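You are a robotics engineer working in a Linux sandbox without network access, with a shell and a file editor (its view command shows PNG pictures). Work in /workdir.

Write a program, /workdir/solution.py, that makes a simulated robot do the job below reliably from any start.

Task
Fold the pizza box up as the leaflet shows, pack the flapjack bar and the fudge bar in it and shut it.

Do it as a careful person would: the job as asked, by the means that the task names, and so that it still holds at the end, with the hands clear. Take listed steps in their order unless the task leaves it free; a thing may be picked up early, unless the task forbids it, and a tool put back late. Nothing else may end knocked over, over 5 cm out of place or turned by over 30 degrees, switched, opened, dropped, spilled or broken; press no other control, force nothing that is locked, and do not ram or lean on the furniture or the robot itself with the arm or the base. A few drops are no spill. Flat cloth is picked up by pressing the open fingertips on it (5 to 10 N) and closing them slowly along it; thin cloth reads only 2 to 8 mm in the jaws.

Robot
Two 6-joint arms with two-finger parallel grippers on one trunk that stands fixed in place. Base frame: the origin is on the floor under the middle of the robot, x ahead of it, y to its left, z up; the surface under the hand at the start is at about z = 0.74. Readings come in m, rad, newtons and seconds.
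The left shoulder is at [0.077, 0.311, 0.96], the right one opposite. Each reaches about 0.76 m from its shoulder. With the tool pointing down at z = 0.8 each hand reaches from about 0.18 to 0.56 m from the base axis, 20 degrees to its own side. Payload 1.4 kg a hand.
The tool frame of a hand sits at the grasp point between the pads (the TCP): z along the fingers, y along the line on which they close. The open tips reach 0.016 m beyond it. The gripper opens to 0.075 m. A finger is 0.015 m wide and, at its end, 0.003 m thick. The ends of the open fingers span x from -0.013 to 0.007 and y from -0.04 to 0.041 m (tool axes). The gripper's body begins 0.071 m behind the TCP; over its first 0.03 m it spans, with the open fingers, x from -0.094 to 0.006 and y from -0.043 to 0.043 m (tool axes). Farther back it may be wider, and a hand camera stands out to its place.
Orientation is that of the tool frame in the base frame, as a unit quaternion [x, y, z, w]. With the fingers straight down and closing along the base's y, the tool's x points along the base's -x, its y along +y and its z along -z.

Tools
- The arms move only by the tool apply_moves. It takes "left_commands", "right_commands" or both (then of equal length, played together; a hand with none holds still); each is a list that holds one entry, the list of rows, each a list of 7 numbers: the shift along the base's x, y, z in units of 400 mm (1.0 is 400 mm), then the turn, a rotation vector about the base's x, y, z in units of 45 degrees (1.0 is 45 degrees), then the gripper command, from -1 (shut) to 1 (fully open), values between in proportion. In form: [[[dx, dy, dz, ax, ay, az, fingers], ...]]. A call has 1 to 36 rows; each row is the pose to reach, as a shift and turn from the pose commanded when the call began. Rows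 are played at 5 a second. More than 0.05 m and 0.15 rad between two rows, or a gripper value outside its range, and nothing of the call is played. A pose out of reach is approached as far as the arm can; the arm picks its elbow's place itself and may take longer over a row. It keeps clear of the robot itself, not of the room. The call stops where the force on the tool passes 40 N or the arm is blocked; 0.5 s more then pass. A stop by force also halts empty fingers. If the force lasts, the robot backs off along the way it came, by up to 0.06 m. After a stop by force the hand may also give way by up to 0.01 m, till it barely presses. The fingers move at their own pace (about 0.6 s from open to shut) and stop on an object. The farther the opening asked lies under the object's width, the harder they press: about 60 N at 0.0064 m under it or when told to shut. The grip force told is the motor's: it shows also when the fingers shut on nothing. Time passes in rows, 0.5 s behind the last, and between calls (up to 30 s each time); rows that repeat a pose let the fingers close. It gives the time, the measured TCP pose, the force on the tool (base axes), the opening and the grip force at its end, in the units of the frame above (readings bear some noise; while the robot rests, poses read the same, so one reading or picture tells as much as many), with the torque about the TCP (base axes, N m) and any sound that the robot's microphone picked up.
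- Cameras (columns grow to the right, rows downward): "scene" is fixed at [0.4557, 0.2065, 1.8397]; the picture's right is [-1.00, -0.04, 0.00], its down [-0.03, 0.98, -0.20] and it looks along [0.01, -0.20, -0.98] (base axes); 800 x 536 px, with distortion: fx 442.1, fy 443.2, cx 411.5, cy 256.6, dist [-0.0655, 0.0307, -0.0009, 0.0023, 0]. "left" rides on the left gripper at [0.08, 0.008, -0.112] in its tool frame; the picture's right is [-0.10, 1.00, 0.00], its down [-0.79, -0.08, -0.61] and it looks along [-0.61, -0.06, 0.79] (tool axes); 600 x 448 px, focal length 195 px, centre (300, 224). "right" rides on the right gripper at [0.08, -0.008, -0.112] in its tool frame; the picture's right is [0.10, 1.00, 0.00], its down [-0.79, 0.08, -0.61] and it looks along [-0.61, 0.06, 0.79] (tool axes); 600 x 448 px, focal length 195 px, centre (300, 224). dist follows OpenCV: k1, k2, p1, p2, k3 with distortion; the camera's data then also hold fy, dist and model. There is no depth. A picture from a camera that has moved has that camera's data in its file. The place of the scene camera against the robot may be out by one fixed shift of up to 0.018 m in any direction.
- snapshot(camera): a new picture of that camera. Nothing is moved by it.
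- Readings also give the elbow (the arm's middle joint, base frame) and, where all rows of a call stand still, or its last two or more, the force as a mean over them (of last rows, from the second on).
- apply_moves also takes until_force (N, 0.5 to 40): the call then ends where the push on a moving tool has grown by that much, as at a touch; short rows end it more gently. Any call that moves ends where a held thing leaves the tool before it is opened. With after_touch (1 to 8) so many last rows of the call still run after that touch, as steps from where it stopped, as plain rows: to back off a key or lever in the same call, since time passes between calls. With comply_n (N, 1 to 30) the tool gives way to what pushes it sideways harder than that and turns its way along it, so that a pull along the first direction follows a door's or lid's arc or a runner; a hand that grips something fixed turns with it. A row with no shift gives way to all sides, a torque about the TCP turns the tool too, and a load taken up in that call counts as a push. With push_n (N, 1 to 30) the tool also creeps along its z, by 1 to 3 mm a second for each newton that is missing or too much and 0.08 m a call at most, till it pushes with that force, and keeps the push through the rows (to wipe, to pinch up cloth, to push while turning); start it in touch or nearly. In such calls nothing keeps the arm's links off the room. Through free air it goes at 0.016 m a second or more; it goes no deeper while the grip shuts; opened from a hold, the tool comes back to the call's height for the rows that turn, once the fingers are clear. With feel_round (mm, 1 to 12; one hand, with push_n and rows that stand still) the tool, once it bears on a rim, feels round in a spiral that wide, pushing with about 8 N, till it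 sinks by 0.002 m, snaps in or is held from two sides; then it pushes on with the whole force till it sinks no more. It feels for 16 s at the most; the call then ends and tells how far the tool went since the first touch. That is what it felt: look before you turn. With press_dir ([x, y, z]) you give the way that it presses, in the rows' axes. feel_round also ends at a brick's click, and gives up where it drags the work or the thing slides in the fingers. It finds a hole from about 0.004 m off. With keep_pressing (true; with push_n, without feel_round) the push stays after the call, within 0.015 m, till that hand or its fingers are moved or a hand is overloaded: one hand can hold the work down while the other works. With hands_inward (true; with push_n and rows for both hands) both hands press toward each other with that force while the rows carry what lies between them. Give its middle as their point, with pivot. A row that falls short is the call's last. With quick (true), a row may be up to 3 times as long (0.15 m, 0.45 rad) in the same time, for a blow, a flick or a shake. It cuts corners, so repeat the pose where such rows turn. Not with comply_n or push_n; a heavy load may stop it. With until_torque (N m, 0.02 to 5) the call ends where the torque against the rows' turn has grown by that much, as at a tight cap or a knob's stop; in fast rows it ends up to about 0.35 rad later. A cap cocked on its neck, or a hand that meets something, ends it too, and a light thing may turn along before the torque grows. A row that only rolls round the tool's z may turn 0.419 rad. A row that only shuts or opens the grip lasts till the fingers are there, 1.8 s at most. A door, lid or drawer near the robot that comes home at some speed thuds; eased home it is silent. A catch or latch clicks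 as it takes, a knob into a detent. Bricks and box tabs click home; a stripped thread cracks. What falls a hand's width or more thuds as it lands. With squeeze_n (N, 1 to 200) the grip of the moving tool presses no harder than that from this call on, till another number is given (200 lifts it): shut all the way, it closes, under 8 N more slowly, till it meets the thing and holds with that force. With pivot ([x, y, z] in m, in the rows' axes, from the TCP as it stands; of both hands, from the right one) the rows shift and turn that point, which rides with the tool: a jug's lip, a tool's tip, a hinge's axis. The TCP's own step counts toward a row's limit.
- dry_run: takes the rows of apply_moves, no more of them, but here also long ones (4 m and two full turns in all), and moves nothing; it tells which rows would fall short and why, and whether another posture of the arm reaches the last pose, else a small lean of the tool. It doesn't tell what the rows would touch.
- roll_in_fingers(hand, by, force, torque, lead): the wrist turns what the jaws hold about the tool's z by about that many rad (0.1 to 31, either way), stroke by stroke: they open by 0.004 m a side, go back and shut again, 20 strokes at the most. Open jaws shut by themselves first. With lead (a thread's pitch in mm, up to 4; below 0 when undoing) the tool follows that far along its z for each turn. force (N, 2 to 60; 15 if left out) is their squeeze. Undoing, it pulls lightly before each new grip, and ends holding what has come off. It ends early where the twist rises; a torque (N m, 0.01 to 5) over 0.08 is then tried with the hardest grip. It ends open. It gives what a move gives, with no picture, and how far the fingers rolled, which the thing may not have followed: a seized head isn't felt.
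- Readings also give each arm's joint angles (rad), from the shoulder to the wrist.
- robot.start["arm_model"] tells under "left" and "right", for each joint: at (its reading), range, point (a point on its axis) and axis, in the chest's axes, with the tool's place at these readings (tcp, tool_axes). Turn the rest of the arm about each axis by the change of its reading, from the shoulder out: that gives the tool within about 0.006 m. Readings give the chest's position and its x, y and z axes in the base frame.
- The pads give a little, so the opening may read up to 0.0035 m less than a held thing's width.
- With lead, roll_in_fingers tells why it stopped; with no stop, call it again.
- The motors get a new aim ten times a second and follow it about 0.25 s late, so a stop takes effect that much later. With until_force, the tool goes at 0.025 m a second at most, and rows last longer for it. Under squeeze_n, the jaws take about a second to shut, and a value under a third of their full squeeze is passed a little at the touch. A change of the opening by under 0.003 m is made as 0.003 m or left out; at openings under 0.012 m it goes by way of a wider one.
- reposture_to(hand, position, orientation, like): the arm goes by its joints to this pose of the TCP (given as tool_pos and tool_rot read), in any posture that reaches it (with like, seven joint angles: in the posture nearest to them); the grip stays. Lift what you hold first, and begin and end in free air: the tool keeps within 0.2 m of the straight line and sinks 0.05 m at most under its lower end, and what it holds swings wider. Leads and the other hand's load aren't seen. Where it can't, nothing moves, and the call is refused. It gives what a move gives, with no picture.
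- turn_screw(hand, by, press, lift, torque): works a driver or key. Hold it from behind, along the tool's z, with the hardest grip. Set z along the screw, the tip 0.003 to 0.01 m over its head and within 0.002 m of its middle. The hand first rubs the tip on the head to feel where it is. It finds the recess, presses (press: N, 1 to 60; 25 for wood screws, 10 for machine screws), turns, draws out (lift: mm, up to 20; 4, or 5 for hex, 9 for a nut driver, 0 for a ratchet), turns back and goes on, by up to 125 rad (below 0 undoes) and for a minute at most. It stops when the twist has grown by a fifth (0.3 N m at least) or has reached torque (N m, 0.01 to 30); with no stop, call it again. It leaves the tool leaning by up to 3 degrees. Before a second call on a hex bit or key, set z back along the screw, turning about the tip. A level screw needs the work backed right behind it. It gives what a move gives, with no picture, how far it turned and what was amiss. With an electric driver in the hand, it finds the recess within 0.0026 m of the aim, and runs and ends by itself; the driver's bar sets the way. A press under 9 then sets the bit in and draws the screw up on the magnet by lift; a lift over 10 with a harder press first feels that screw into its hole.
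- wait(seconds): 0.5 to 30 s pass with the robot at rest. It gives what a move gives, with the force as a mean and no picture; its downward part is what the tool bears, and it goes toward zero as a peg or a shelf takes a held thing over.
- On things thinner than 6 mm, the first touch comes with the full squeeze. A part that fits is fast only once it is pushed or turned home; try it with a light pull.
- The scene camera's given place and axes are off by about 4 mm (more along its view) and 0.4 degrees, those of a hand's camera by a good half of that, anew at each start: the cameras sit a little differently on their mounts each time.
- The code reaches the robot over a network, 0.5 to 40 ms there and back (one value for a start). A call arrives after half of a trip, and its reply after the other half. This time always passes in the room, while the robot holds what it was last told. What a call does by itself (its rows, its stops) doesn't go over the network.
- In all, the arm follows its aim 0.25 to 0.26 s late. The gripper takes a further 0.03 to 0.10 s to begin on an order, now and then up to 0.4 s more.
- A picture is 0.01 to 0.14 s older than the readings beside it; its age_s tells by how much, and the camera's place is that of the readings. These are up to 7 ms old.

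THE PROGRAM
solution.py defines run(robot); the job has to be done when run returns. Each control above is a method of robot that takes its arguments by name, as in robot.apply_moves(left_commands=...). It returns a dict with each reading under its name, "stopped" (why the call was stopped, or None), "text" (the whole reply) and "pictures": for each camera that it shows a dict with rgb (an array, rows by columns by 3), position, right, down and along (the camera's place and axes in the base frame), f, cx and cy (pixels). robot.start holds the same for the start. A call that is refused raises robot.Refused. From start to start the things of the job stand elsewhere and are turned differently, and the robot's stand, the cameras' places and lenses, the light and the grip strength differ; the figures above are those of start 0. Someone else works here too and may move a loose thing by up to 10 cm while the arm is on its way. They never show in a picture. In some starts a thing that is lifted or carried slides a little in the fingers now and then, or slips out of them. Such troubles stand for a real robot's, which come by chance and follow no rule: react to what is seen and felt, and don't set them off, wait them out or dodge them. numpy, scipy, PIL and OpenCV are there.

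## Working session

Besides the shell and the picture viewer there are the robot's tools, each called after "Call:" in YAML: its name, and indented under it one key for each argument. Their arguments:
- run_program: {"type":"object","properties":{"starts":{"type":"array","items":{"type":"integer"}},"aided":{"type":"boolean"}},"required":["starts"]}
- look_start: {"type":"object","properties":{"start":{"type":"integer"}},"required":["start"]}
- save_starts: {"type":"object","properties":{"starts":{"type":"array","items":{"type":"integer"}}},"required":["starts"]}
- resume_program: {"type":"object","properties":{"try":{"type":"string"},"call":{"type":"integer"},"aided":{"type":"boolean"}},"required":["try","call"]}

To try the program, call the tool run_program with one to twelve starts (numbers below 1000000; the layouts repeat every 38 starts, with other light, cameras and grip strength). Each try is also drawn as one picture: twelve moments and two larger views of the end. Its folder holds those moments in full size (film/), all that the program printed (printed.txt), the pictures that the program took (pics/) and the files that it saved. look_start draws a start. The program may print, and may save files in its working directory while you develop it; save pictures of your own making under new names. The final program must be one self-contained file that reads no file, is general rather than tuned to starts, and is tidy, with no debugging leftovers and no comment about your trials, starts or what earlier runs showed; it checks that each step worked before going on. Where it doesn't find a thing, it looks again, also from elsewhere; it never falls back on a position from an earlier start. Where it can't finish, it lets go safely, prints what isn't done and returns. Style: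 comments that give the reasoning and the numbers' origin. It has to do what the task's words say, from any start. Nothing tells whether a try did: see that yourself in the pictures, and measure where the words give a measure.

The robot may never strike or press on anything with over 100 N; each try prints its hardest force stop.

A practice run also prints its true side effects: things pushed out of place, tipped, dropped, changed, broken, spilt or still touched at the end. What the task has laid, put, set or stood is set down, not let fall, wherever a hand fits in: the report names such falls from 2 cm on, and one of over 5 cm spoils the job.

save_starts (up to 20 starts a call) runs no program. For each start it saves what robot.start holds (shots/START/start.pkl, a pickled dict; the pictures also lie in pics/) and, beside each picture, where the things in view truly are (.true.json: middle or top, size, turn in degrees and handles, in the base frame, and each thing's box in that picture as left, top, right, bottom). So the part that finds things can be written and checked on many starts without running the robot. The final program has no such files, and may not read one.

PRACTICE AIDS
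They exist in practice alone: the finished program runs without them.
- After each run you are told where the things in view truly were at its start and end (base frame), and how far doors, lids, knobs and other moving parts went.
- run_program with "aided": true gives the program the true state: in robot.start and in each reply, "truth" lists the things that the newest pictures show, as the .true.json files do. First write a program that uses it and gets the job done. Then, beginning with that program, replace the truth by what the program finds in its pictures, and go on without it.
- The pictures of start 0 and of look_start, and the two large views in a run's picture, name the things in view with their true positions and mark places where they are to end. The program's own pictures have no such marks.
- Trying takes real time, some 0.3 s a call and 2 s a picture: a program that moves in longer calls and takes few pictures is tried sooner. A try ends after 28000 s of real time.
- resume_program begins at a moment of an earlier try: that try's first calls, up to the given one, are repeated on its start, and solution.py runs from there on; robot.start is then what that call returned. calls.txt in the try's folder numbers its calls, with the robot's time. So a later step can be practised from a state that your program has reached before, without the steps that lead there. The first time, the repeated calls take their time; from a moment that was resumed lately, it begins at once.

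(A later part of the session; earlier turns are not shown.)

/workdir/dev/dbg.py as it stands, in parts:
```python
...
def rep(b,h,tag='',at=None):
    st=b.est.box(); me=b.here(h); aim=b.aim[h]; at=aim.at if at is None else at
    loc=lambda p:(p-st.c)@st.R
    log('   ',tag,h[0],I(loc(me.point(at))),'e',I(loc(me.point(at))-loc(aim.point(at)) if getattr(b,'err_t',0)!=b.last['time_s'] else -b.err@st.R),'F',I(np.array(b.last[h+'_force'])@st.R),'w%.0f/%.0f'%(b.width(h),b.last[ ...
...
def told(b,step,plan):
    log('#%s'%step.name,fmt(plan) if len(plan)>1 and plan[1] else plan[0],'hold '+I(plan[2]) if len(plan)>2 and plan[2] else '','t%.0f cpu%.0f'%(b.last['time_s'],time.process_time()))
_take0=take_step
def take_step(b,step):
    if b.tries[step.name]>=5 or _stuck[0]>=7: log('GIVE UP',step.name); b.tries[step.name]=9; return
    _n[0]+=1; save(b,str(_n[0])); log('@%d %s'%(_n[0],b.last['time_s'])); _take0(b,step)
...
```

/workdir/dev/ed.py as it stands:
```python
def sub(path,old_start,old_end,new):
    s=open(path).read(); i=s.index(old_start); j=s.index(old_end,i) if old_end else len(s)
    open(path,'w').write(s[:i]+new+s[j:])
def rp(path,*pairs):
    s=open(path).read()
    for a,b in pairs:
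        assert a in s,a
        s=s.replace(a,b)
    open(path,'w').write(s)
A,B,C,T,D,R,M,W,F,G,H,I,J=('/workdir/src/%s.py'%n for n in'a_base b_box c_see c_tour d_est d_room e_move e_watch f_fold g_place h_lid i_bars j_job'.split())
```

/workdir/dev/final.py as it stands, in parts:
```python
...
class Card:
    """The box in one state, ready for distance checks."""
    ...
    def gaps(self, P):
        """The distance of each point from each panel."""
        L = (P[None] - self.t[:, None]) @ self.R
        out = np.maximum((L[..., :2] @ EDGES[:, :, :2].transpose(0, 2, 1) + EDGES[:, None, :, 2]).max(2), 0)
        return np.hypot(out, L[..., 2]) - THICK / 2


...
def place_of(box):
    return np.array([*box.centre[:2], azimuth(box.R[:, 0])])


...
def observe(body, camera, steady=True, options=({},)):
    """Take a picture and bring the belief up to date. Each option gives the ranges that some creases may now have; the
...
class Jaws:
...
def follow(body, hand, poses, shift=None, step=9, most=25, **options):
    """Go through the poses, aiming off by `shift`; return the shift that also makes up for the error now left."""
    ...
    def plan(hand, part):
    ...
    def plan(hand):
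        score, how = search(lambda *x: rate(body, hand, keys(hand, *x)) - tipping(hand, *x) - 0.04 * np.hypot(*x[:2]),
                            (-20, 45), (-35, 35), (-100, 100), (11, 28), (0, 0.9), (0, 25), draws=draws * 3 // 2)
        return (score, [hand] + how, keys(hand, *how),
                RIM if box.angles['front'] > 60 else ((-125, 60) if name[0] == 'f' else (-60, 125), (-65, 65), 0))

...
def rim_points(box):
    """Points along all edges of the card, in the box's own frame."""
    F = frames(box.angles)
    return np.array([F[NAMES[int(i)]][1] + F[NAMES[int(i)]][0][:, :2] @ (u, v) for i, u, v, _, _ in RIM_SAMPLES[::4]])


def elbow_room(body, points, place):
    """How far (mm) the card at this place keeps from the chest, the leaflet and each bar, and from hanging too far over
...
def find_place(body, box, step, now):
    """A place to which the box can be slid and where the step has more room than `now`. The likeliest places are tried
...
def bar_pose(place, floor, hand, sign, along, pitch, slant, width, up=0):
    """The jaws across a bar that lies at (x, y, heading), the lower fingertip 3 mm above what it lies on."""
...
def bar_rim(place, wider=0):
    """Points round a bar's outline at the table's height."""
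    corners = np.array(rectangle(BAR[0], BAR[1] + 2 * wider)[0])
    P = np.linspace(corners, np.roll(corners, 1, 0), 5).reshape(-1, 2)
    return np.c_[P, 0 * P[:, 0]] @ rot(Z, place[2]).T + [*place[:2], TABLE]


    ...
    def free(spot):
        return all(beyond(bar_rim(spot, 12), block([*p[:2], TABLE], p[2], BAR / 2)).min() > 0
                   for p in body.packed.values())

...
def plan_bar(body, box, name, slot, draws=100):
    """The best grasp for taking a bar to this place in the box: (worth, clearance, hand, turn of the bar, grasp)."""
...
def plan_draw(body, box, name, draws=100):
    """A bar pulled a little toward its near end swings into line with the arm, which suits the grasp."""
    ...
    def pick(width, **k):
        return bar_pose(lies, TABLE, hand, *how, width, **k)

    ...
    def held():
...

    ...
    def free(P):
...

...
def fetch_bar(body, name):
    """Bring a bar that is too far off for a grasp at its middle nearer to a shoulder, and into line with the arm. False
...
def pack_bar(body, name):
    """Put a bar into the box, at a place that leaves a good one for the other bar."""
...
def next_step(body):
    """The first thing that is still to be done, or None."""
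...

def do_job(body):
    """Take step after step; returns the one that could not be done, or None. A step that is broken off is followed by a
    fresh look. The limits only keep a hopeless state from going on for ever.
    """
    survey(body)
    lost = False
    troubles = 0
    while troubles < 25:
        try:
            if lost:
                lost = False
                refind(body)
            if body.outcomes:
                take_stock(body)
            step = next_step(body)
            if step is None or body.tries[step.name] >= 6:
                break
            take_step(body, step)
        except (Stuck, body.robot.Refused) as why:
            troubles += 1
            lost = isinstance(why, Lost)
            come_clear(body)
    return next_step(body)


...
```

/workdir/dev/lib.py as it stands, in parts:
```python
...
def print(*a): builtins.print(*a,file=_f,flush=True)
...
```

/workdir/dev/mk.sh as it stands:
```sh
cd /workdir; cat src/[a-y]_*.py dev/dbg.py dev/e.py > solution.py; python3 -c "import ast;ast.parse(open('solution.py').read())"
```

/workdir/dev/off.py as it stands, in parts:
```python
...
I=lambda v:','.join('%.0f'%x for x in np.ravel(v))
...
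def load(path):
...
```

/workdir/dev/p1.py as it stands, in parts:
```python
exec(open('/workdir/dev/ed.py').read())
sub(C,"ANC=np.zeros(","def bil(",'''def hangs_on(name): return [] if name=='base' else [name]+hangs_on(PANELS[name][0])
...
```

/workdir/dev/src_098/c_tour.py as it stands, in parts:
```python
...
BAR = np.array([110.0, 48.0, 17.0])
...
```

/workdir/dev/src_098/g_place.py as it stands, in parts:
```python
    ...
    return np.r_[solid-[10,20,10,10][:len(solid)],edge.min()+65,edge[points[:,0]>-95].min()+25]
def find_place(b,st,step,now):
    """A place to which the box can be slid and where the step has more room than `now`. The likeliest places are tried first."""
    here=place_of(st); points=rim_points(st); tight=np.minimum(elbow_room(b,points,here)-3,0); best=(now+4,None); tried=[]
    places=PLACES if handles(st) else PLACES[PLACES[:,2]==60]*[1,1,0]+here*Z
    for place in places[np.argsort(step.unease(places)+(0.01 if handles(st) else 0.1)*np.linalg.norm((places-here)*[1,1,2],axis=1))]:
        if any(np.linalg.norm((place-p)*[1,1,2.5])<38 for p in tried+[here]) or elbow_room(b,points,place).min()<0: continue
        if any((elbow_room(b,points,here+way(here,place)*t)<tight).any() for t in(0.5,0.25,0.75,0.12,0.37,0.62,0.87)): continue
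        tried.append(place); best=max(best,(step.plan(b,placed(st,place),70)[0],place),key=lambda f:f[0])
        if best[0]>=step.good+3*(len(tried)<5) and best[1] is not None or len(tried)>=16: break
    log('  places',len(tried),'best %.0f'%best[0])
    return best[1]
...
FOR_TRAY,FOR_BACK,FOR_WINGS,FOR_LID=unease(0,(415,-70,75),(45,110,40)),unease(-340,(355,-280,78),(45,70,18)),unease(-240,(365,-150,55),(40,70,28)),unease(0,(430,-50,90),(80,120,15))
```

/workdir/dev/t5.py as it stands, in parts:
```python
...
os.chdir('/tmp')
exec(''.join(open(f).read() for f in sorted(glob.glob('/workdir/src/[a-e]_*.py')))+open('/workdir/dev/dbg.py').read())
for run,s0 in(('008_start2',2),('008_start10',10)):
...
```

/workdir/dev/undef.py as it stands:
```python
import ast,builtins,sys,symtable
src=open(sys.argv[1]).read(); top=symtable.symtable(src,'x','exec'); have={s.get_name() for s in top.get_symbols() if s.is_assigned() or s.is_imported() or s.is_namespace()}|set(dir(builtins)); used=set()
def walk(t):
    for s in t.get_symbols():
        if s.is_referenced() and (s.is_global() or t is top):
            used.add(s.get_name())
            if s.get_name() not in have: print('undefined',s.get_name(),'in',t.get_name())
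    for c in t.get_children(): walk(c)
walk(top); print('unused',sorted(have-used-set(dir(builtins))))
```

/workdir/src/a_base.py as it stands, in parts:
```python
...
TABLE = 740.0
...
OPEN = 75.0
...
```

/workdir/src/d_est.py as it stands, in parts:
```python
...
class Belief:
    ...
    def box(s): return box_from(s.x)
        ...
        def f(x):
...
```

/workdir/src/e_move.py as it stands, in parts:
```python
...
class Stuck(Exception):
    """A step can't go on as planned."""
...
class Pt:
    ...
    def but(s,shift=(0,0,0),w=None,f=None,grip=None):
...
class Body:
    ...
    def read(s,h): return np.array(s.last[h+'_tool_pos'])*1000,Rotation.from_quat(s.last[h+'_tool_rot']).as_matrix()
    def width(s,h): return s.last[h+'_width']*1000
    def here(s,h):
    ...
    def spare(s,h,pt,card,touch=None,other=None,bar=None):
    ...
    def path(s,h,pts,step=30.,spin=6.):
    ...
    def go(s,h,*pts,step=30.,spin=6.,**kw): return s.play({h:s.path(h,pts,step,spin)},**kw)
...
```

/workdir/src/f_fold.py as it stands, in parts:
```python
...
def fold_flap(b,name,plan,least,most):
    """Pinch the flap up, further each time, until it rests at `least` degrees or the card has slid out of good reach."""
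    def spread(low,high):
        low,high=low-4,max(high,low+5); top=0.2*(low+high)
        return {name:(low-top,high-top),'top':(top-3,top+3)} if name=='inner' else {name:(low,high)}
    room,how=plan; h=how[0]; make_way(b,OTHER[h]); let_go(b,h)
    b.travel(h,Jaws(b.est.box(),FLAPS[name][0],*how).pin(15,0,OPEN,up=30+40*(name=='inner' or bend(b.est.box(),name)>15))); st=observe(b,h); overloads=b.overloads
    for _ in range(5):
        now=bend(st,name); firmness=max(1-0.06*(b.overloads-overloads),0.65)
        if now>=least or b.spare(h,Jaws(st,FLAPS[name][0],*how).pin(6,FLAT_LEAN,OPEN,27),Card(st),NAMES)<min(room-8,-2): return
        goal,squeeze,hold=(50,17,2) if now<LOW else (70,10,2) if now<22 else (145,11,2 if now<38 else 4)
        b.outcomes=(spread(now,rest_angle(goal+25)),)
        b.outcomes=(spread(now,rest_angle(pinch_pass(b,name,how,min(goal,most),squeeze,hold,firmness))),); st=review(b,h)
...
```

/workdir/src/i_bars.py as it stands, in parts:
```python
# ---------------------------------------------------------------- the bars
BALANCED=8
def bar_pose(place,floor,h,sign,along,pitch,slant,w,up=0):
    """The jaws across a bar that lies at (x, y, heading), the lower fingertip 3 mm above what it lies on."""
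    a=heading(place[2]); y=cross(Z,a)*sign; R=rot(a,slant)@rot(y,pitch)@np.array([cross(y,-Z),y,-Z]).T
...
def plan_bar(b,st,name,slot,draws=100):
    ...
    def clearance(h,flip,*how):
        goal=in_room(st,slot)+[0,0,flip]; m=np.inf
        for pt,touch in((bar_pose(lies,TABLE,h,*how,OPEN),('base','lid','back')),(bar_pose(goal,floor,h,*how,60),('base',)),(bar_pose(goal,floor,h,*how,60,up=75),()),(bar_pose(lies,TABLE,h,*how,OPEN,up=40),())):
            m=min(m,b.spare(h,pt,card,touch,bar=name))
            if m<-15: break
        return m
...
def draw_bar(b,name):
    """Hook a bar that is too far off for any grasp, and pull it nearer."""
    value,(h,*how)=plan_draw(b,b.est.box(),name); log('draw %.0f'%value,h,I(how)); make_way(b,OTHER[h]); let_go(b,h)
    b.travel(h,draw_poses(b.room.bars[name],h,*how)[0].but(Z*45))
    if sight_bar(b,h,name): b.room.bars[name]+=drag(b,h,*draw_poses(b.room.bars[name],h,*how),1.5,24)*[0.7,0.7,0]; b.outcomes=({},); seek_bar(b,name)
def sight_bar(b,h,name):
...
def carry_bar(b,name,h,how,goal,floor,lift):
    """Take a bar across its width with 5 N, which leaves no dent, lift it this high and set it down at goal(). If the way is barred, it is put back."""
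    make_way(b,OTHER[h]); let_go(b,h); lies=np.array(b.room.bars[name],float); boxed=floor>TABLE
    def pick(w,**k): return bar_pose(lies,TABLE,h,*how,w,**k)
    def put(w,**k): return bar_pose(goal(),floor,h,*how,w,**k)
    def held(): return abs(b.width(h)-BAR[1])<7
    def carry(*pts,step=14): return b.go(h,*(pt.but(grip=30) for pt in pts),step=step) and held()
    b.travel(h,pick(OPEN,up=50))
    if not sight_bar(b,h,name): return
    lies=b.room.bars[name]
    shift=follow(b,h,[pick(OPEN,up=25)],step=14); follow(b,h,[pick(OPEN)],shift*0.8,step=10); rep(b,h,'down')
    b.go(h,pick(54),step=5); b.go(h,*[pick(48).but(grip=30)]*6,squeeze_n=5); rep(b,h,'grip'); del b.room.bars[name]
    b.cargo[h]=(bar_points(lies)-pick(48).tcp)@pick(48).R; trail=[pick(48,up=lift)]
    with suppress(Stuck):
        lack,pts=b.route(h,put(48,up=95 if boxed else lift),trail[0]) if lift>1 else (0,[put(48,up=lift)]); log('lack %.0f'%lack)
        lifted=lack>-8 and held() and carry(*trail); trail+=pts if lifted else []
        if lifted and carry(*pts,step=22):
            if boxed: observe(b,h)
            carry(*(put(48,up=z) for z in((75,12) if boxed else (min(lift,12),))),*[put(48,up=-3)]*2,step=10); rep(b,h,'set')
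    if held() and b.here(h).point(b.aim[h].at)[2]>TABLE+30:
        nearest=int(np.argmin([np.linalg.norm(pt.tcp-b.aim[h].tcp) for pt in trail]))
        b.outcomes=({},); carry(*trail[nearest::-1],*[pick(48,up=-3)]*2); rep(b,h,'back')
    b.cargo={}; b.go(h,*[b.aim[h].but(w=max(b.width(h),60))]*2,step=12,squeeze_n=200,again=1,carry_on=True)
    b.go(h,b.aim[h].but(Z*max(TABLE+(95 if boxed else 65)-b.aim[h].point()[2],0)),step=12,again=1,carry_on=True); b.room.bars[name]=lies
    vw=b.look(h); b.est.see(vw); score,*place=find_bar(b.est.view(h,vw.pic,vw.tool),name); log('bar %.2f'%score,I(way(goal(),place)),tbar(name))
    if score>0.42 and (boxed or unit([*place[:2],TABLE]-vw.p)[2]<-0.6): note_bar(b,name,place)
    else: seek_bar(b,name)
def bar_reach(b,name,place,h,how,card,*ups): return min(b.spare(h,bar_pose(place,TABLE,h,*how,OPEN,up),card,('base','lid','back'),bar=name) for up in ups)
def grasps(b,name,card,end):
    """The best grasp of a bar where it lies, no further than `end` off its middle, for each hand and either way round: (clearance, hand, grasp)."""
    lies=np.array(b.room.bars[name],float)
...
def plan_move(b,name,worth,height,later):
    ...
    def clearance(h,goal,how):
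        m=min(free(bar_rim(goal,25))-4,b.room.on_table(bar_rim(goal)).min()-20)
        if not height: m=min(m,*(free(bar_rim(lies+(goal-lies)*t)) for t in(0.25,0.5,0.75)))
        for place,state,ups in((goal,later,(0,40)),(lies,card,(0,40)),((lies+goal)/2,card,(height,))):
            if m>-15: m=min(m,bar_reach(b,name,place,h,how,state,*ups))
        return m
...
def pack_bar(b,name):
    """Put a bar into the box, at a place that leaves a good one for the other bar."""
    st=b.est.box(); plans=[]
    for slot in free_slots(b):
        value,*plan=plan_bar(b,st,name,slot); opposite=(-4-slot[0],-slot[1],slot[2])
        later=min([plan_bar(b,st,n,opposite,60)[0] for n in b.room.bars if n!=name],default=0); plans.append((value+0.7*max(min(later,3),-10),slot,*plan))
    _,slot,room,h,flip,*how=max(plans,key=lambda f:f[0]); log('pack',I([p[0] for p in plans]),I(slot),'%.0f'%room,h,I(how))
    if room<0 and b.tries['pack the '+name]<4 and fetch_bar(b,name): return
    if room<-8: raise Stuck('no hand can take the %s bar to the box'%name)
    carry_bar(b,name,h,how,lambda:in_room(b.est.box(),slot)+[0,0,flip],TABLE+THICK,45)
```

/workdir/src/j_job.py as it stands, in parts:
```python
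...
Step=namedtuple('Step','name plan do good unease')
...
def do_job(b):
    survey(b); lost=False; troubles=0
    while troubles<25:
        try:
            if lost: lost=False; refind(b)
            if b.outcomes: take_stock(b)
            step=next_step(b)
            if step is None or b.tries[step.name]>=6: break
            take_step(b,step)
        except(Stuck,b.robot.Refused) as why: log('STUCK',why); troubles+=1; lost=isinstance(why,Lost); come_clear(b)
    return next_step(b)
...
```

```bash
cd /workdir && grep -n -A52 -m1 '^#lift inner' runs/099_start74/out.txt | cut -c1-130; python3 - <<'E'
exec(open('dev/off.py').read())
import os
for k in range(64,76):
    out=[]
    for n in range(1,60):
        if not os.path.exists('runs/099_start%d/ck_%d.pkl'%(k,n)): break
        b=load('099_start%d/ck_%d'%(k,n)); st=b.est.box(); out.append(elbow_room(b,rim_points(st),place_of(st))[1]+20)
    print(k,I(np.minimum(out,99)))
E
```

```text
182:#lift inner 12:l,1,2,-13  t663 cpu218
183-  v56l  0.68/125 ~ 
184-    catch l 173,11,-4 e 2,9,-3 F 0,-1,31 w62/11 | 
185-    d4 50,45,61 l 122,12,-6 e -18,10,-2 F 3,7,28 w41/0 | 
186-  v57l  0.65/102 ~top=5 B387,-37,68 
187-  v58l  0.58/93 ~inner=3 
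188-    catch l 173,7,-4 e 2,4,-2 F 3,-2,29 w63/8 | 
189-    d5 50,37,61 l 135,11,-6 e -5,9,-3 F 4,7,25 w40/0 | 
190-  v59l  0.71/109 ~ 
191-  v60l  0.71/45 ~ 
192-    catch l 174,8,-6 e 2,6,-5 F 1,1,29 w64/8 | 
193-    d6 50,36,62 l 137,10,-6 e -3,8,-3 F 1,4,25 w41/0 | 
194-  v61l  0.64/105 ~B396,-37,68 
195-  v62l  0.57/85 ~ 
196-    d10 67,46,62 l 130,10,1 e -5,8,5 F 5,7,25 w44/0 | 
197-  v63l  0.64/114 ~top=11 inner=0 side-=74 
198-    d10 67,46,62 l 128,10,0 e -7,9,5 F 4,6,24 w42/0 | 
199-  v64l  0.71/119 ~inner=5 
200-  v65l  0.84/66 ~side-=78 
201-  v66l  0.79/91 ~inner=0 
202-@22 754.2
203-#lift inner 11:l,1,-7,-18  t754 cpu224
204-  v67l  0.54/99 ~ 
205-    d10 67,46,62 l 127,1,-2 e -8,8,2 F 4,8,28 w40/0 | 
206-  v68l  0.74/123 ~B402,-37,68 
207-  v69l  0.63/93 ~side-=80 
208-  v70l  0.88/93 ~inner=-2 
209-    catch l 174,1,-9 e 2,9,-7 F 2,3,29 w62/9 | 
210-    d4 50,38,61 l 140,-2,-3 e -1,6,0 F 4,7,27 w45/15 | 
211-  v71l  0.65/108 ~top=7 inner=11 B410,-41,70 
212-    d11 70,42,61 l 132,1,-2 e -1,8,2 F 2,1,23 w44/5 | 
213-  v72l  0.66/117 ~top=13 inner=14 B416,-52,70 
214-  v73l  0.76/56 ~ 
215-@23 810.6
216-#true side+ 11:r,1,-11,0,-12 hold 99,-2,0,27,-24,34 t811 cpu232
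217-  v74l  0.54/110 ~ 
218-    hold l 100,3,-2 e 1,6,-4 F 2,7,23 w0/42 | 
219-  v75r  0.92/192 ~inner=11 
220-    at102 r -13,82,41 e -2,3,2 F -3,6,2 w34/1 | 
221-    held r -13,82,41 e -2,3,1 F -3,5,2 w34/1 | 
222-  v76r  0.95/190 ~side+=87 
223-@24 832.2
224-#true side- 14:r,-1,-38,-1,-9 hold -26,38,0,18,-10,-46 t832 cpu234
225-  v77l  0.95/125 ~ 
226-    hold l -23,45,0 e 4,10,-3 F 3,4,23 w0/42 | 
227-  v78r  0.81/147 ~ 
228-    at102 r -39,-86,34 e -1,-6,-6 F 2,-8,-1 w35/1 | 
229-    held r -39,-86,34 e -2,-5,-6 F 3,-8,-2 w35/2 | 
230-  v79r  0.75/131 ~B420,-57,70 
231-@25 858.2
232-#true side- 14:r,-1,-46,-1,-10 hold -26,38,0,18,-10,-46 t858 cpu236
233-  v80r  0.82/138 ~ 
234-    at102 r -48,-82,33 e -1,-2,-7 F 3,-8,-1 w34/2 | 
64 99,99,99,99,99,99,99,99,99,99,99,99,99,99,99,99,99,99,99,99,99,99,99,99,99,99,99,53,59,57,58,58,99,99,99,99,99,99
65 99,99,99,99,99,99,99,99,99,99,99,78,79,78,25,25
66 39,39,39,39,39,41,41,62,50,56,57,56,56,95,36,38,38,40,40,37,36,37,37,36,58,58,59,66,58,99,99,99,99,99,55,78,99,99,99,99,99,99
67 -3,-3,-3,-3,-3,-3,-1,-5,-6,-6,-6,-7,70,72,71,70,27,28,33,35,36,33,37,36,37,37,35,39,43,47,57,46,77,61,99,99,99,99,99,20,32,63,64,66,99
68 13,13,13,13,13,5,28,29,30,31,30,30,34,26,25,25,25,28,8,8,7,22,20,25,20,51,34,87,88,87,86,26,31,71,70,71,99,99
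69 23,23,23,23,23,23,44,47,44,40,40,36,37,38,32,35,71,60,58,53,58,55,56,61,52,99,99,99,99,99,46,49,90,90,90,99
70 49,49,49,49,50,53,55,54,54,52,83,84,85,25,24,14,6,2,2,99,99,99,99,99,91,87,86,87,99,99,97,99,99,99,99,26,26,90,89,89,89,90,99
71 14,14,14,14,14,6,44,46,46,46,86,87,83,88,87,22,23,25,17,14,16,16,16,17,18,12,59,53,96,97,96,28,34,79,79,79,99
72 99,99,99,99,99,99,75,76,25,19,19,20,25,26,25,26,26,7,5,3,12,30,63,32,32,67,67,71,65,99,99,99,99,99,28,39,38,89,89,89,89,82,82
73 41,40,40,39,39,55,48,65,99,99,99,99,99,99,99,99,99,99,99,99,99,99,99,99,99,99,99,99,99,99,99,99,99,99,99,99,99,99
74 99,99,99,99,99,99,99,99,18,10,13,13,11,99,99,99,99,99,78,25,27,11,-14,-18,-19,-19,32,32,64,63,65,60,81,44,75,74,75,75,88,99,99,99,99,99
75 86,86,86,86,86,89,87,88,91,93,92,91,91,89,99,99,99,99,99,99,99,99,99,99,99,99,87,93,90,91,91,99,99,99,99,99,99
```

```bash
cd /workdir && python3 - <<'E'
exec(open('/workdir/dev/ed.py').read())
rp(I,
("""((bar_pose(lies,TABLE,h,*how,OPEN),('base','lid','back')),(bar_pose(goal,floor,h,*how,60),('base',)),(bar_pose(goal,floor,h,*how,60,up=75),()),(bar_pose(lies,TABLE,h,*how,OPEN,up=40),())):""",
 """((bar_pose(lies,TABLE,h,*how,OPEN),LYING),(bar_pose(goal,floor,h,*how,60),('base',)),(bar_pose(goal,floor,h,*how,60,up=75),()),(bar_pose(lies,TABLE,h,*how,OPEN,up=40),()),(bar_pose(lies,TABLE,h,*how,54),LYING)):"""),
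("BALANCED=8\n","BALANCED=8\nLYING=('base','lid','back')\n"),
("""def bar_reach(b,name,place,h,how,card,*ups): return min(b.spare(h,bar_pose(place,TABLE,h,*how,OPEN,up),card,('base','lid','back'),bar=name) for up in ups)""",
 """def bar_reach(b,name,place,h,how,card,*ups):
    \"\"\"The clearance of a grasp at these heights, and with the jaws nearly shut on the bar, so that no wall gets between them.\"\"\"
    return min(b.spare(h,bar_pose(place,TABLE,h,*how,w,up),card,LYING,bar=name) for w,up in[(OPEN,up) for up in ups]+[(54,0)]*(len(ups)>1))"""),
("m=min(free(bar_rim(goal,25))-4,","m=min(free(bar_rim(goal,18))-11,"),
("""value,(h,*how)=plan_draw(b,b.est.box(),name); log('draw %.0f'%value,h,I(how)); make_way""","""value,(h,*how)=plan_draw(b,b.est.box(),name); log('draw %.0f'%value,h,I(how))
    if value<-14: raise Stuck('the %s bar is out of reach'%name)
    make_way"""),
("""    shift=follow(b,h,[pick(OPEN,up=25)],step=14); follow(b,h,[pick(OPEN)],shift*0.8,step=10); rep(b,h,'down')
    b.go(h,pick(54),step=5); b.go(h,*[pick(48).but(grip=30)]*6,squeeze_n=5); rep(b,h,'grip'); del b.room.bars[name]
""","""    lower=-Z*min(2*b.tries['miss the '+name],4); shift=follow(b,h,[pick(OPEN,up=25)],step=14); shift=follow(b,h,[pick(OPEN).but(lower)],shift*0.8,step=10,most=14); rep(b,h,'down')
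    shift=follow(b,h,[pick(60).but(lower)],shift*0.8,step=5,most=14); grasp=pick(48).but(lower+shift*0.8,grip=30)
    b.go(h,grasp.but(w=54),step=5); b.go(h,*[grasp]*6,squeeze_n=5); rep(b,h,'grip'); del b.room.bars[name]; b.tries['miss the '+name]+=not held()
"""),
("b.aim[h].but(w=max(b.width(h),60))","b.aim[h].but(w=np.clip(b.width(h)+11,60,OPEN))"),
("""    if room<0 and b.tries['pack the '+name]<4 and fetch_bar(b,name): return
""","""    hemmed=Card(st).gaps(bar_rim(b.room.bars[name])+Z*BAR[2]).min()<50 and (room<2 or b.tries['miss the '+name]>1)
    if hemmed and find_room(b,Step('pack the '+name,lambda b,st,draws:plan_bar(b,st,name,slot,draws),None,2,FOR_LID),min(room,0)-4): return
    if room<0 and b.tries['pack the '+name]<6 and fetch_bar(b,name): return
"""))
rp(G,("def find_place(b,st,step,now):","def to_leaflet(b,st): return elbow_room(b,rim_points(st),place_of(st))[1]+20\ndef find_place(b,st,step,now):"))
rp(F,("st=observe(b,h); overloads=b.overloads\n","st=observe(b,h); overloads=b.overloads; nearest=min(to_leaflet(b,st)-5,5)\n"),
("        if now>=least or b.spare(","        if now>=least or to_leaflet(b,st)<nearest or b.spare("))
sub(J,"def take_step(b,step):","def do_job",'''def find_room(b,step,now):
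    """Slide the box to where the step's plan is worth more than `now`. False if there is no such place, or if that has been tried often enough."""
    b.tries['shift for '+step.name]+=1; place=find_place(b,b.est.box(),step,now) if b.tries['shift for '+step.name]<=4 else None
    if place is not None: shift_box(b,place)
    return place is not None
def take_step(b,step):
    """Plan the step and do it. The box is moved first if that gives the hands more room, if it has crept up to the leaflet, or if the step has twice been broken off here."""
    st=b.est.box(); plan=step.plan(b,st,100); shifts=b.tries['shift for '+step.name]
    if -40<plan[0]<step.good: plan=max(plan,step.plan(b,st,220),key=lambda f:f[0])
    barred=step.unease and (b.setbacks[step.name]>=2 or shifts<2 and to_leaflet(b,st)<5)
    if barred or plan[0]<step.good and shifts<2:
        log(step.name,'only %.0f'%plan[0],'leaflet %.0f'%to_leaflet(b,st)); b.setbacks[step.name]=0
        if find_room(b,step,min(plan[0],step.good)-7 if barred else plan[0]): return
    b.tries[step.name]+=1; told(b,step,plan)
    if plan[0]<-14: raise Stuck('there is no room for it')
    b.setbacks[step.name]+=1; step.do(b,plan); b.setbacks[step.name]=0
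''')
rp(J,("b.tries[step.name]>=6","b.tries[step.name]>=8"))
rp('/workdir/dev/dbg.py',("b.tries[step.name]>=5 or","b.tries[step.name]>=7 or"))
E
cat > dev/t65.py <<'E'
exec(open('dev/off.py').read())
log=lambda *a:print(*a)
b=load('099_start74/ck_40'); print(b.room.bars,place_of(b.est.box()))
shift_box=lambda b,p:print('SHIFT',p)
carry_bar=lambda *a:print('CARRY',a[1:4])
draw_bar=lambda *a:print('DRAW')
t=time.time(); pack_bar(b,'flapjack'); print(time.time()-t)
b=load('099_start74/ck_41'); print(b.room.bars,place_of(b.est.box()))
t=time.time(); pack_bar(b,'flapjack'); print(time.time()-t)
for run in('099_start67/ck_3','099_start67/ck_6','099_start74/ck_23','099_start70/ck_18','099_start72/ck_20'):
    b=load(run); s=next_step(b); told=lambda *a:None; print(run,s.name,place_of(b.est.box())); t=time.time(); take_step(b,s._replace(do=lambda *a:print('DO'))); print(time.time()-t)
E
python3 dev/t65.py
```

```text
{'flapjack': [np.float64(548.0), np.float64(224.0), 160.0], 'fudge': [np.float64(656.0), np.float64(260.0), 138.0]} [482.9 112.7  72.2]
pack -9,-10,-11,-9 -2,-34,360 -10 left -1,-0,-14,2
  places 1 best 6
SHIFT [440.  10.  90.]
2.674198627471924
{'fudge': [np.float64(656.0), np.float64(260.0), 138.0], 'flapjack': [np.float64(532.0), np.float64(184.0), 174.0]} [471.6  87.7  76.6]
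pack -1,-1,-2,-1 -2,34,180 -2 left -1,2,-21,-0
  places 1 best 6
SHIFT [440.  10.  90.]
2.877098798751831
099_start67/ck_3 clear away the fudge [ 402.4 -163.    63.7]
DO
3.9577484130859375e-05
099_start67/ck_6 pinch side- [ 402.4 -163.    63.7]
pinch side- only 13 leaflet -3
  places 1 best 13
SHIFT [ 395.  -125.    63.7]
0.7319681644439697
099_start74/ck_23 true side+ [415.9 -52.3  70.4]
true side+ only 12 leaflet -14
  places 1 best 14
SHIFT [410.  -65.   52.5]
5.706218004226685
099_start70/ck_18 true side- [416.  -91.5  85.6]
true side- only 14 leaflet 2
  places 1 best 11
SHIFT [410. -65.  75.]
2.9476511478424072
099_start72/ck_20 true side- [466.5 -41.4  70.2]
true side- only 12 leaflet 3
  places 1 best 11
SHIFT [425.  -50.   67.5]
2.8787567615509033
```

```bash
cd /workdir && : > dev/e.py && sh dev/mk.sh && python3 dev/undef.py 2>&1 | tail -3; python3 -c "import solution" && cp -r src dev/src_100
```

```text
    src=open(sys.argv[1]).read(); top=symtable.symtable(src,'x','exec'); have={s.get_name() for s in top.get_symbols() if s.is_assigned() or s.is_imported() or s.is_namespace()}|set(dir(builtins)); used=set()
             ~~~~~~~~^^^
IndexError: list index out of range
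```

Call:
run_program:
  starts: [65,72,74,67,76,77,78,79,80,81,82,84]

```text
start 65: the program ran to its end; ended at 1397 s after 591 calls; force stops 0; side effects: none; picture: runs/100_start65/film.png
truly, at the start (base frame, m): pizza box middle [0.403, -0.056, 0.741], turned 145.0 degrees; flapjack bar middle [0.604, 0.123, 0.748], turned 158.0 degrees; pizza box inside top [0.402, -0.058, 0.743], turned 145.0 degrees; fudge bar middle [0.723, 0.187, 0.748], turned 107.0 degrees; pizza box back wall middle [0.334, -0.153, 0.741], turned to -0.0 degrees (shut 90.0, open 0.0); pizza box right back ear middle [0.243, -0.087, 0.741], turned to 0.0 degrees (shut 90.0, open 0.0); pizza box right side middle [0.31, 0.009, 0.741], turned to 0.0 degrees (shut 90.0, open 0.0); pizza box left back ear middle [0.427, -0.218, 0.741], turned to 0.0 degrees (shut 90.0, open 0.0); pizza box lid middle [0.269, -0.245, 0.741], turned to 0.0 degrees (shut 90.0, open 0.0); pizza box right front ear middle [0.378, 0.105, 0.741], turned to -0.0 degrees (shut 90.0, open 0.0); pizza box right lid wing middle [0.183, -0.189, 0.741], turned to 0.0 degrees (shut 90.0, open 0.0); pizza box left side middle [0.495, -0.122, 0.741], turned to 0.0 degrees (shut 90.0, open 0.0); pizza box front wall middle [0.471, 0.04, 0.741], turned to -0.0 degrees (shut 90.0, open 0.0); pizza box left lid wing middle [0.351, -0.307, 0.741], turned to 0.0 degrees (shut 90.0, open 0.0); pizza box wall top middle [0.488, 0.065, 0.741], turned to -0.0 degrees (shut 90.0, open 0.0); pizza box left front ear middle [0.563, -0.026, 0.741], turned to -0.0 degrees (shut 90.0, open 0.0)
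truly, at the end (base frame, m): pizza box middle [0.463, -0.019, 0.741], turned 179.0 degrees; flapjack bar middle [0.495, -0.023, 0.751], turned 88.0 degrees; pizza box inside top [0.462, -0.02, 0.743], turned 179.0 degrees; fudge bar middle [0.426, -0.025, 0.751], turned 88.0 degrees; pizza box right back ear middle [0.404, -0.105, 0.768], turned to 90.9 degrees (shut 90.0, open 0.0); pizza box back wall middle [0.461, -0.111, 0.768], turned to 88.3 degrees (shut 90.0, open 0.0); pizza box wall top middle [0.464, 0.07, 0.795], turned to 82.7 degrees (shut 90.0, open 0.0); pizza box front wall middle [0.464, 0.073, 0.768], turned to 89.5 degrees (shut 90.0, open 0.0); pizza box inner wall middle [0.464, 0.066, 0.769], turned to 96.5 degrees (shut 90.0, open 0.0); pizza box right lid wing middle [0.38, -0.021, 0.77], turned to 88.1 degrees (shut 90.0, open 0.0); pizza box lid flap middle [0.464, 0.062, 0.766], turned to 86.0 degrees (shut 90.0, open 0.0); pizza box right side middle [0.376, -0.017, 0.768], turned to 89.6 degrees (shut 90.0, open 0.0); pizza box lid middle [0.462, -0.025, 0.791], turned to 93.9 degrees (shut 90.0, open 0.0)
truly, parts that move: pizza box back wall turns from 90 (shut) to 0 (open) degrees: -0 at the start, -0.8 to 90.5 on the way, 88.3 at the end; pizza box right back ear turns from 90 (shut) to 0 (open) degrees: 0 at the start, -9.4 to 162.7 on the way, 90.9 at the end; pizza box right side turns from 90 (shut) to 0 (open) degrees: 0 at the start, 0 to 139.2 on the way, 89.6 at the end; pizza box left back ear turns from 90 (shut) to 0 (open) degrees: 0 at the start, -13.9 to 161.5 on the way, 90.7 at the end; pizza box lid turns from 90 (shut) to 0 (open) degrees: 0 at the start, -4.9 to 93.9 on the way, 93.9 at the end; pizza box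 right front ear turns from 90 (shut) to 0 (open) degrees: -0 at the start, -9.4 to 160.2 on the way, 89.6 at the end; pizza box right lid wing turns from 90 (shut) to 0 (open) degrees: 0 at the start, 0 to 149.3 on the way, 88.1 at the end; pizza box left side turns from 90 (shut) to 0 (open) degrees: 0 at the start, 0 to 141.4 on the way, 89.6 at the end
The box is folded, packed and shut.

start 72: the program ran to its end; ended at 1252 s after 538 calls; force stops 0; side effects: none; picture: runs/100_start72/film.png
truly, at the start (base frame, m): pizza box middle [0.268, -0.172, 0.741], turned 151.0 degrees; flapjack bar middle [0.586, 0.119, 0.748], turned -119.0 degrees; pizza box inside top [0.267, -0.173, 0.743], turned 151.0 degrees; fudge bar middle [0.607, -0.099, 0.748], turned 18.0 degrees; pizza box left side middle [0.367, -0.226, 0.741], turned to 0.0 degrees (shut 90.0, open 0.0); pizza box left back ear middle [0.311, -0.329, 0.741], turned to 0.0 degrees (shut 90.0, open 0.0); pizza box left front ear middle [0.424, -0.123, 0.741], turned to -0.0 degrees (shut 90.0, open 0.0); pizza box back wall middle [0.211, -0.276, 0.741], turned to -0.0 degrees (shut 90.0, open 0.0); pizza box front wall middle [0.325, -0.068, 0.741], turned to -0.0 degrees (shut 90.0, open 0.0); pizza box wall top middle [0.339, -0.042, 0.741], turned to -0.0 degrees (shut 90.0, open 0.0); leaflet middle [0.574, -0.401, 0.873], turned -133.0 degrees; pizza box right side middle [0.169, -0.118, 0.741], turned to 0.0 degrees (shut 90.0, open 0.0); pizza box inner wall middle [0.353, -0.016, 0.741], turned to -0.0 degrees (shut 90.0, open 0.0); pizza box left lid wing middle [0.246, -0.427, 0.741], turned to 0.0 degrees (shut 90.0, open 0.0); pizza box right back ear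 middle [0.113, -0.221, 0.741], turned to 0.0 degrees (shut 90.0, open 0.0); pizza box lid middle [0.157, -0.375, 0.741], turned to 0.0 degrees (shut 90.0, open 0.0)
truly, at the end (base frame, m): pizza box middle [0.442, 0.003, 0.741], turned 172.0 degrees; flapjack bar middle [0.446, 0.036, 0.751], turned 172.0 degrees; pizza box inside top [0.441, 0.002, 0.743], turned 172.0 degrees; fudge bar middle [0.44, -0.036, 0.751], turned -11.0 degrees; leaflet middle [0.574, -0.401, 0.873], turned -133.0 degrees; pizza box right back ear middle [0.373, -0.077, 0.768], turned to 89.8 degrees (shut 90.0, open 0.0); pizza box wall top middle [0.454, 0.091, 0.795], turned to 78.1 degrees (shut 90.0, open 0.0); pizza box back wall middle [0.429, -0.088, 0.768], turned to 87.8 degrees (shut 90.0, open 0.0); pizza box front wall middle [0.454, 0.094, 0.768], turned to 89.6 degrees (shut 90.0, open 0.0); pizza box inner wall middle [0.453, 0.087, 0.77], turned to 101.0 degrees (shut 90.0, open 0.0); pizza box lid flap middle [0.452, 0.083, 0.766], turned to 85.5 degrees (shut 90.0, open 0.0); pizza box right side middle [0.356, 0.015, 0.768], turned to 89.6 degrees (shut 90.0, open 0.0); pizza box right lid wing middle [0.359, 0.01, 0.77], turned to 89.2 degrees (shut 90.0, open 0.0)
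truly, parts that move: pizza box left side turns from 90 (shut) to 0 (open) degrees: 0 at the start, 0 to 139.8 on the way, 89.7 at the end; pizza box left back ear turns from 90 (shut) to 0 (open) degrees: 0 at the start, -10.6 to 158.7 on the way, 89.8 at the end; pizza box left front ear turns from 90 (shut) to 0 (open) degrees: -0 at the start, -10.6 to 145 on the way, 89.6 at the end; pizza box back wall turns from 90 (shut) to 0 (open) degrees: -0 at the start, -1.1 to 90.5 on the way, 87.8 at the end; pizza box front wall turns from 90 (shut) to 0 (open) degrees: -0 at the start, -0.1 to 90.6 on the way, 89.6 at the end; pizza box wall top turns from 90 (shut) to 0 (open) degrees: -0 at the start, -0.2 to 79.6 on the way, 78.1 at the end; pizza box right side turns from 90 (shut) to 0 (open) degrees: 0 at the start, 0 to 144.6 on the way, 89.6 at the end; pizza box inner wall turns from 90 (shut) to 0 (open) degrees: -0 at the start, -0 to 124 on the way, 101 at the end
The box is folded, packed and shut.

start 74: the program ran to its end; ended at 1507 s after 603 calls; force stops 1, the hardest at 40 N; side effects: none; picture: runs/100_start74/film.png
truly, at the start (base frame, m): pizza box middle [0.255, -0.121, 0.741], turned 132.0 degrees; flapjack bar middle [0.485, 0.116, 0.748], turned -30.0 degrees; pizza box inside top [0.254, -0.122, 0.743], turned 132.0 degrees; fudge bar middle [0.537, -0.071, 0.748], turned 82.0 degrees; pizza box left side middle [0.331, -0.205, 0.741], turned to 0.0 degrees (shut 90.0, open 0.0); pizza box left back ear middle [0.244, -0.284, 0.741], turned to 0.0 degrees (shut 90.0, open 0.0); pizza box back wall middle [0.167, -0.201, 0.741], turned to -0.0 degrees (shut 90.0, open 0.0); pizza box left front ear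 middle [0.418, -0.126, 0.741], turned to -0.0 degrees (shut 90.0, open 0.0); pizza box front wall middle [0.342, -0.042, 0.741], turned to -0.0 degrees (shut 90.0, open 0.0); pizza box right side middle [0.179, -0.038, 0.741], turned to 0.0 degrees (shut 90.0, open 0.0); pizza box wall top middle [0.364, -0.021, 0.741], turned to -0.0 degrees (shut 90.0, open 0.0); pizza box left lid wing middle [0.151, -0.355, 0.741], turned to 0.0 degrees (shut 90.0, open 0.0); pizza box lid middle [0.084, -0.277, 0.741], turned to 0.0 degrees (shut 90.0, open 0.0); pizza box inner wall middle [0.386, -0.002, 0.741], turned to -0.0 degrees (shut 90.0, open 0.0); leaflet middle [0.52, -0.393, 0.873], turned -145.0 degrees; pizza box right front ear middle [0.265, 0.041, 0.741], turned to -0.0 degrees (shut 90.0, open 0.0)
truly, at the end (base frame, m): leaflet middle [0.527, -0.403, 0.873], turned -143.0 degrees; pizza box wall top middle [0.428, 0.183, 0.795], turned to 78.8 degrees (shut 90.0, open 0.0); pizza box front wall middle [0.428, 0.186, 0.768], turned to 89.6 degrees (shut 90.0, open 0.0); pizza box inner wall middle [0.428, 0.179, 0.77], turned to 100.3 degrees (shut 90.0, open 0.0); pizza box lid flap middle [0.428, 0.175, 0.766], turned to 87.6 degrees (shut 90.0, open 0.0); pizza box right side middle [0.34, 0.095, 0.768], turned to 89.5 degrees (shut 90.0, open 0.0); pizza box right lid wing middle [0.345, 0.092, 0.77], turned to 89.5 degrees (shut 90.0, open 0.0); pizza box lid middle [0.427, 0.089, 0.791], turned to 92.5 degrees (shut 90.0, open 0.0); pizza box left lid wing middle [0.509, 0.091, 0.77], turned to 88.1 degrees (shut 90.0, open 0.0); pizza box left side middle [0.514, 0.093, 0.768], turned to 89.5 degrees (shut 90.0, open 0.0)
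truly, parts that move: pizza box left side turns from 90 (shut) to 0 (open) degrees: 0 at the start, 0 to 141.1 on the way, 89.5 at the end; pizza box left back ear turns from 90 (shut) to 0 (open) degrees: 0 at the start, -13.3 to 161 on the way, 89.6 at the end; pizza box back wall turns from 90 (shut) to 0 (open) degrees: -0 at the start, -3.2 to 90.5 on the way, 89.7 at the end; pizza box left front ear turns from 90 (shut) to 0 (open) degrees: -0 at the start, -13.3 to 143.1 on the way, 89.6 at the end; pizza box front wall turns from 90 (shut) to 0 (open) degrees: -0 at the start, -0.1 to 93 on the way, 89.6 at the end; pizza box right side turns from 90 (shut) to 0 (open) degrees: 0 at the start, 0 to 141.5 on the way, 89.5 at the end; pizza box wall top turns from 90 (shut) to 0 (open) degrees: -0 at the start, -0 to 80.1 on the way, 78.8 at the end; pizza box left lid wing turns from 90 (shut) to 0 (open) degrees: 0 at the start, 0 to 148.8 on the way, 88.1 at the end
The box is folded, packed and shut.

start 67: the program ran to its end; ended at 1592 s after 657 calls; force stops 0; side effects: none; picture: runs/100_start67/film.png
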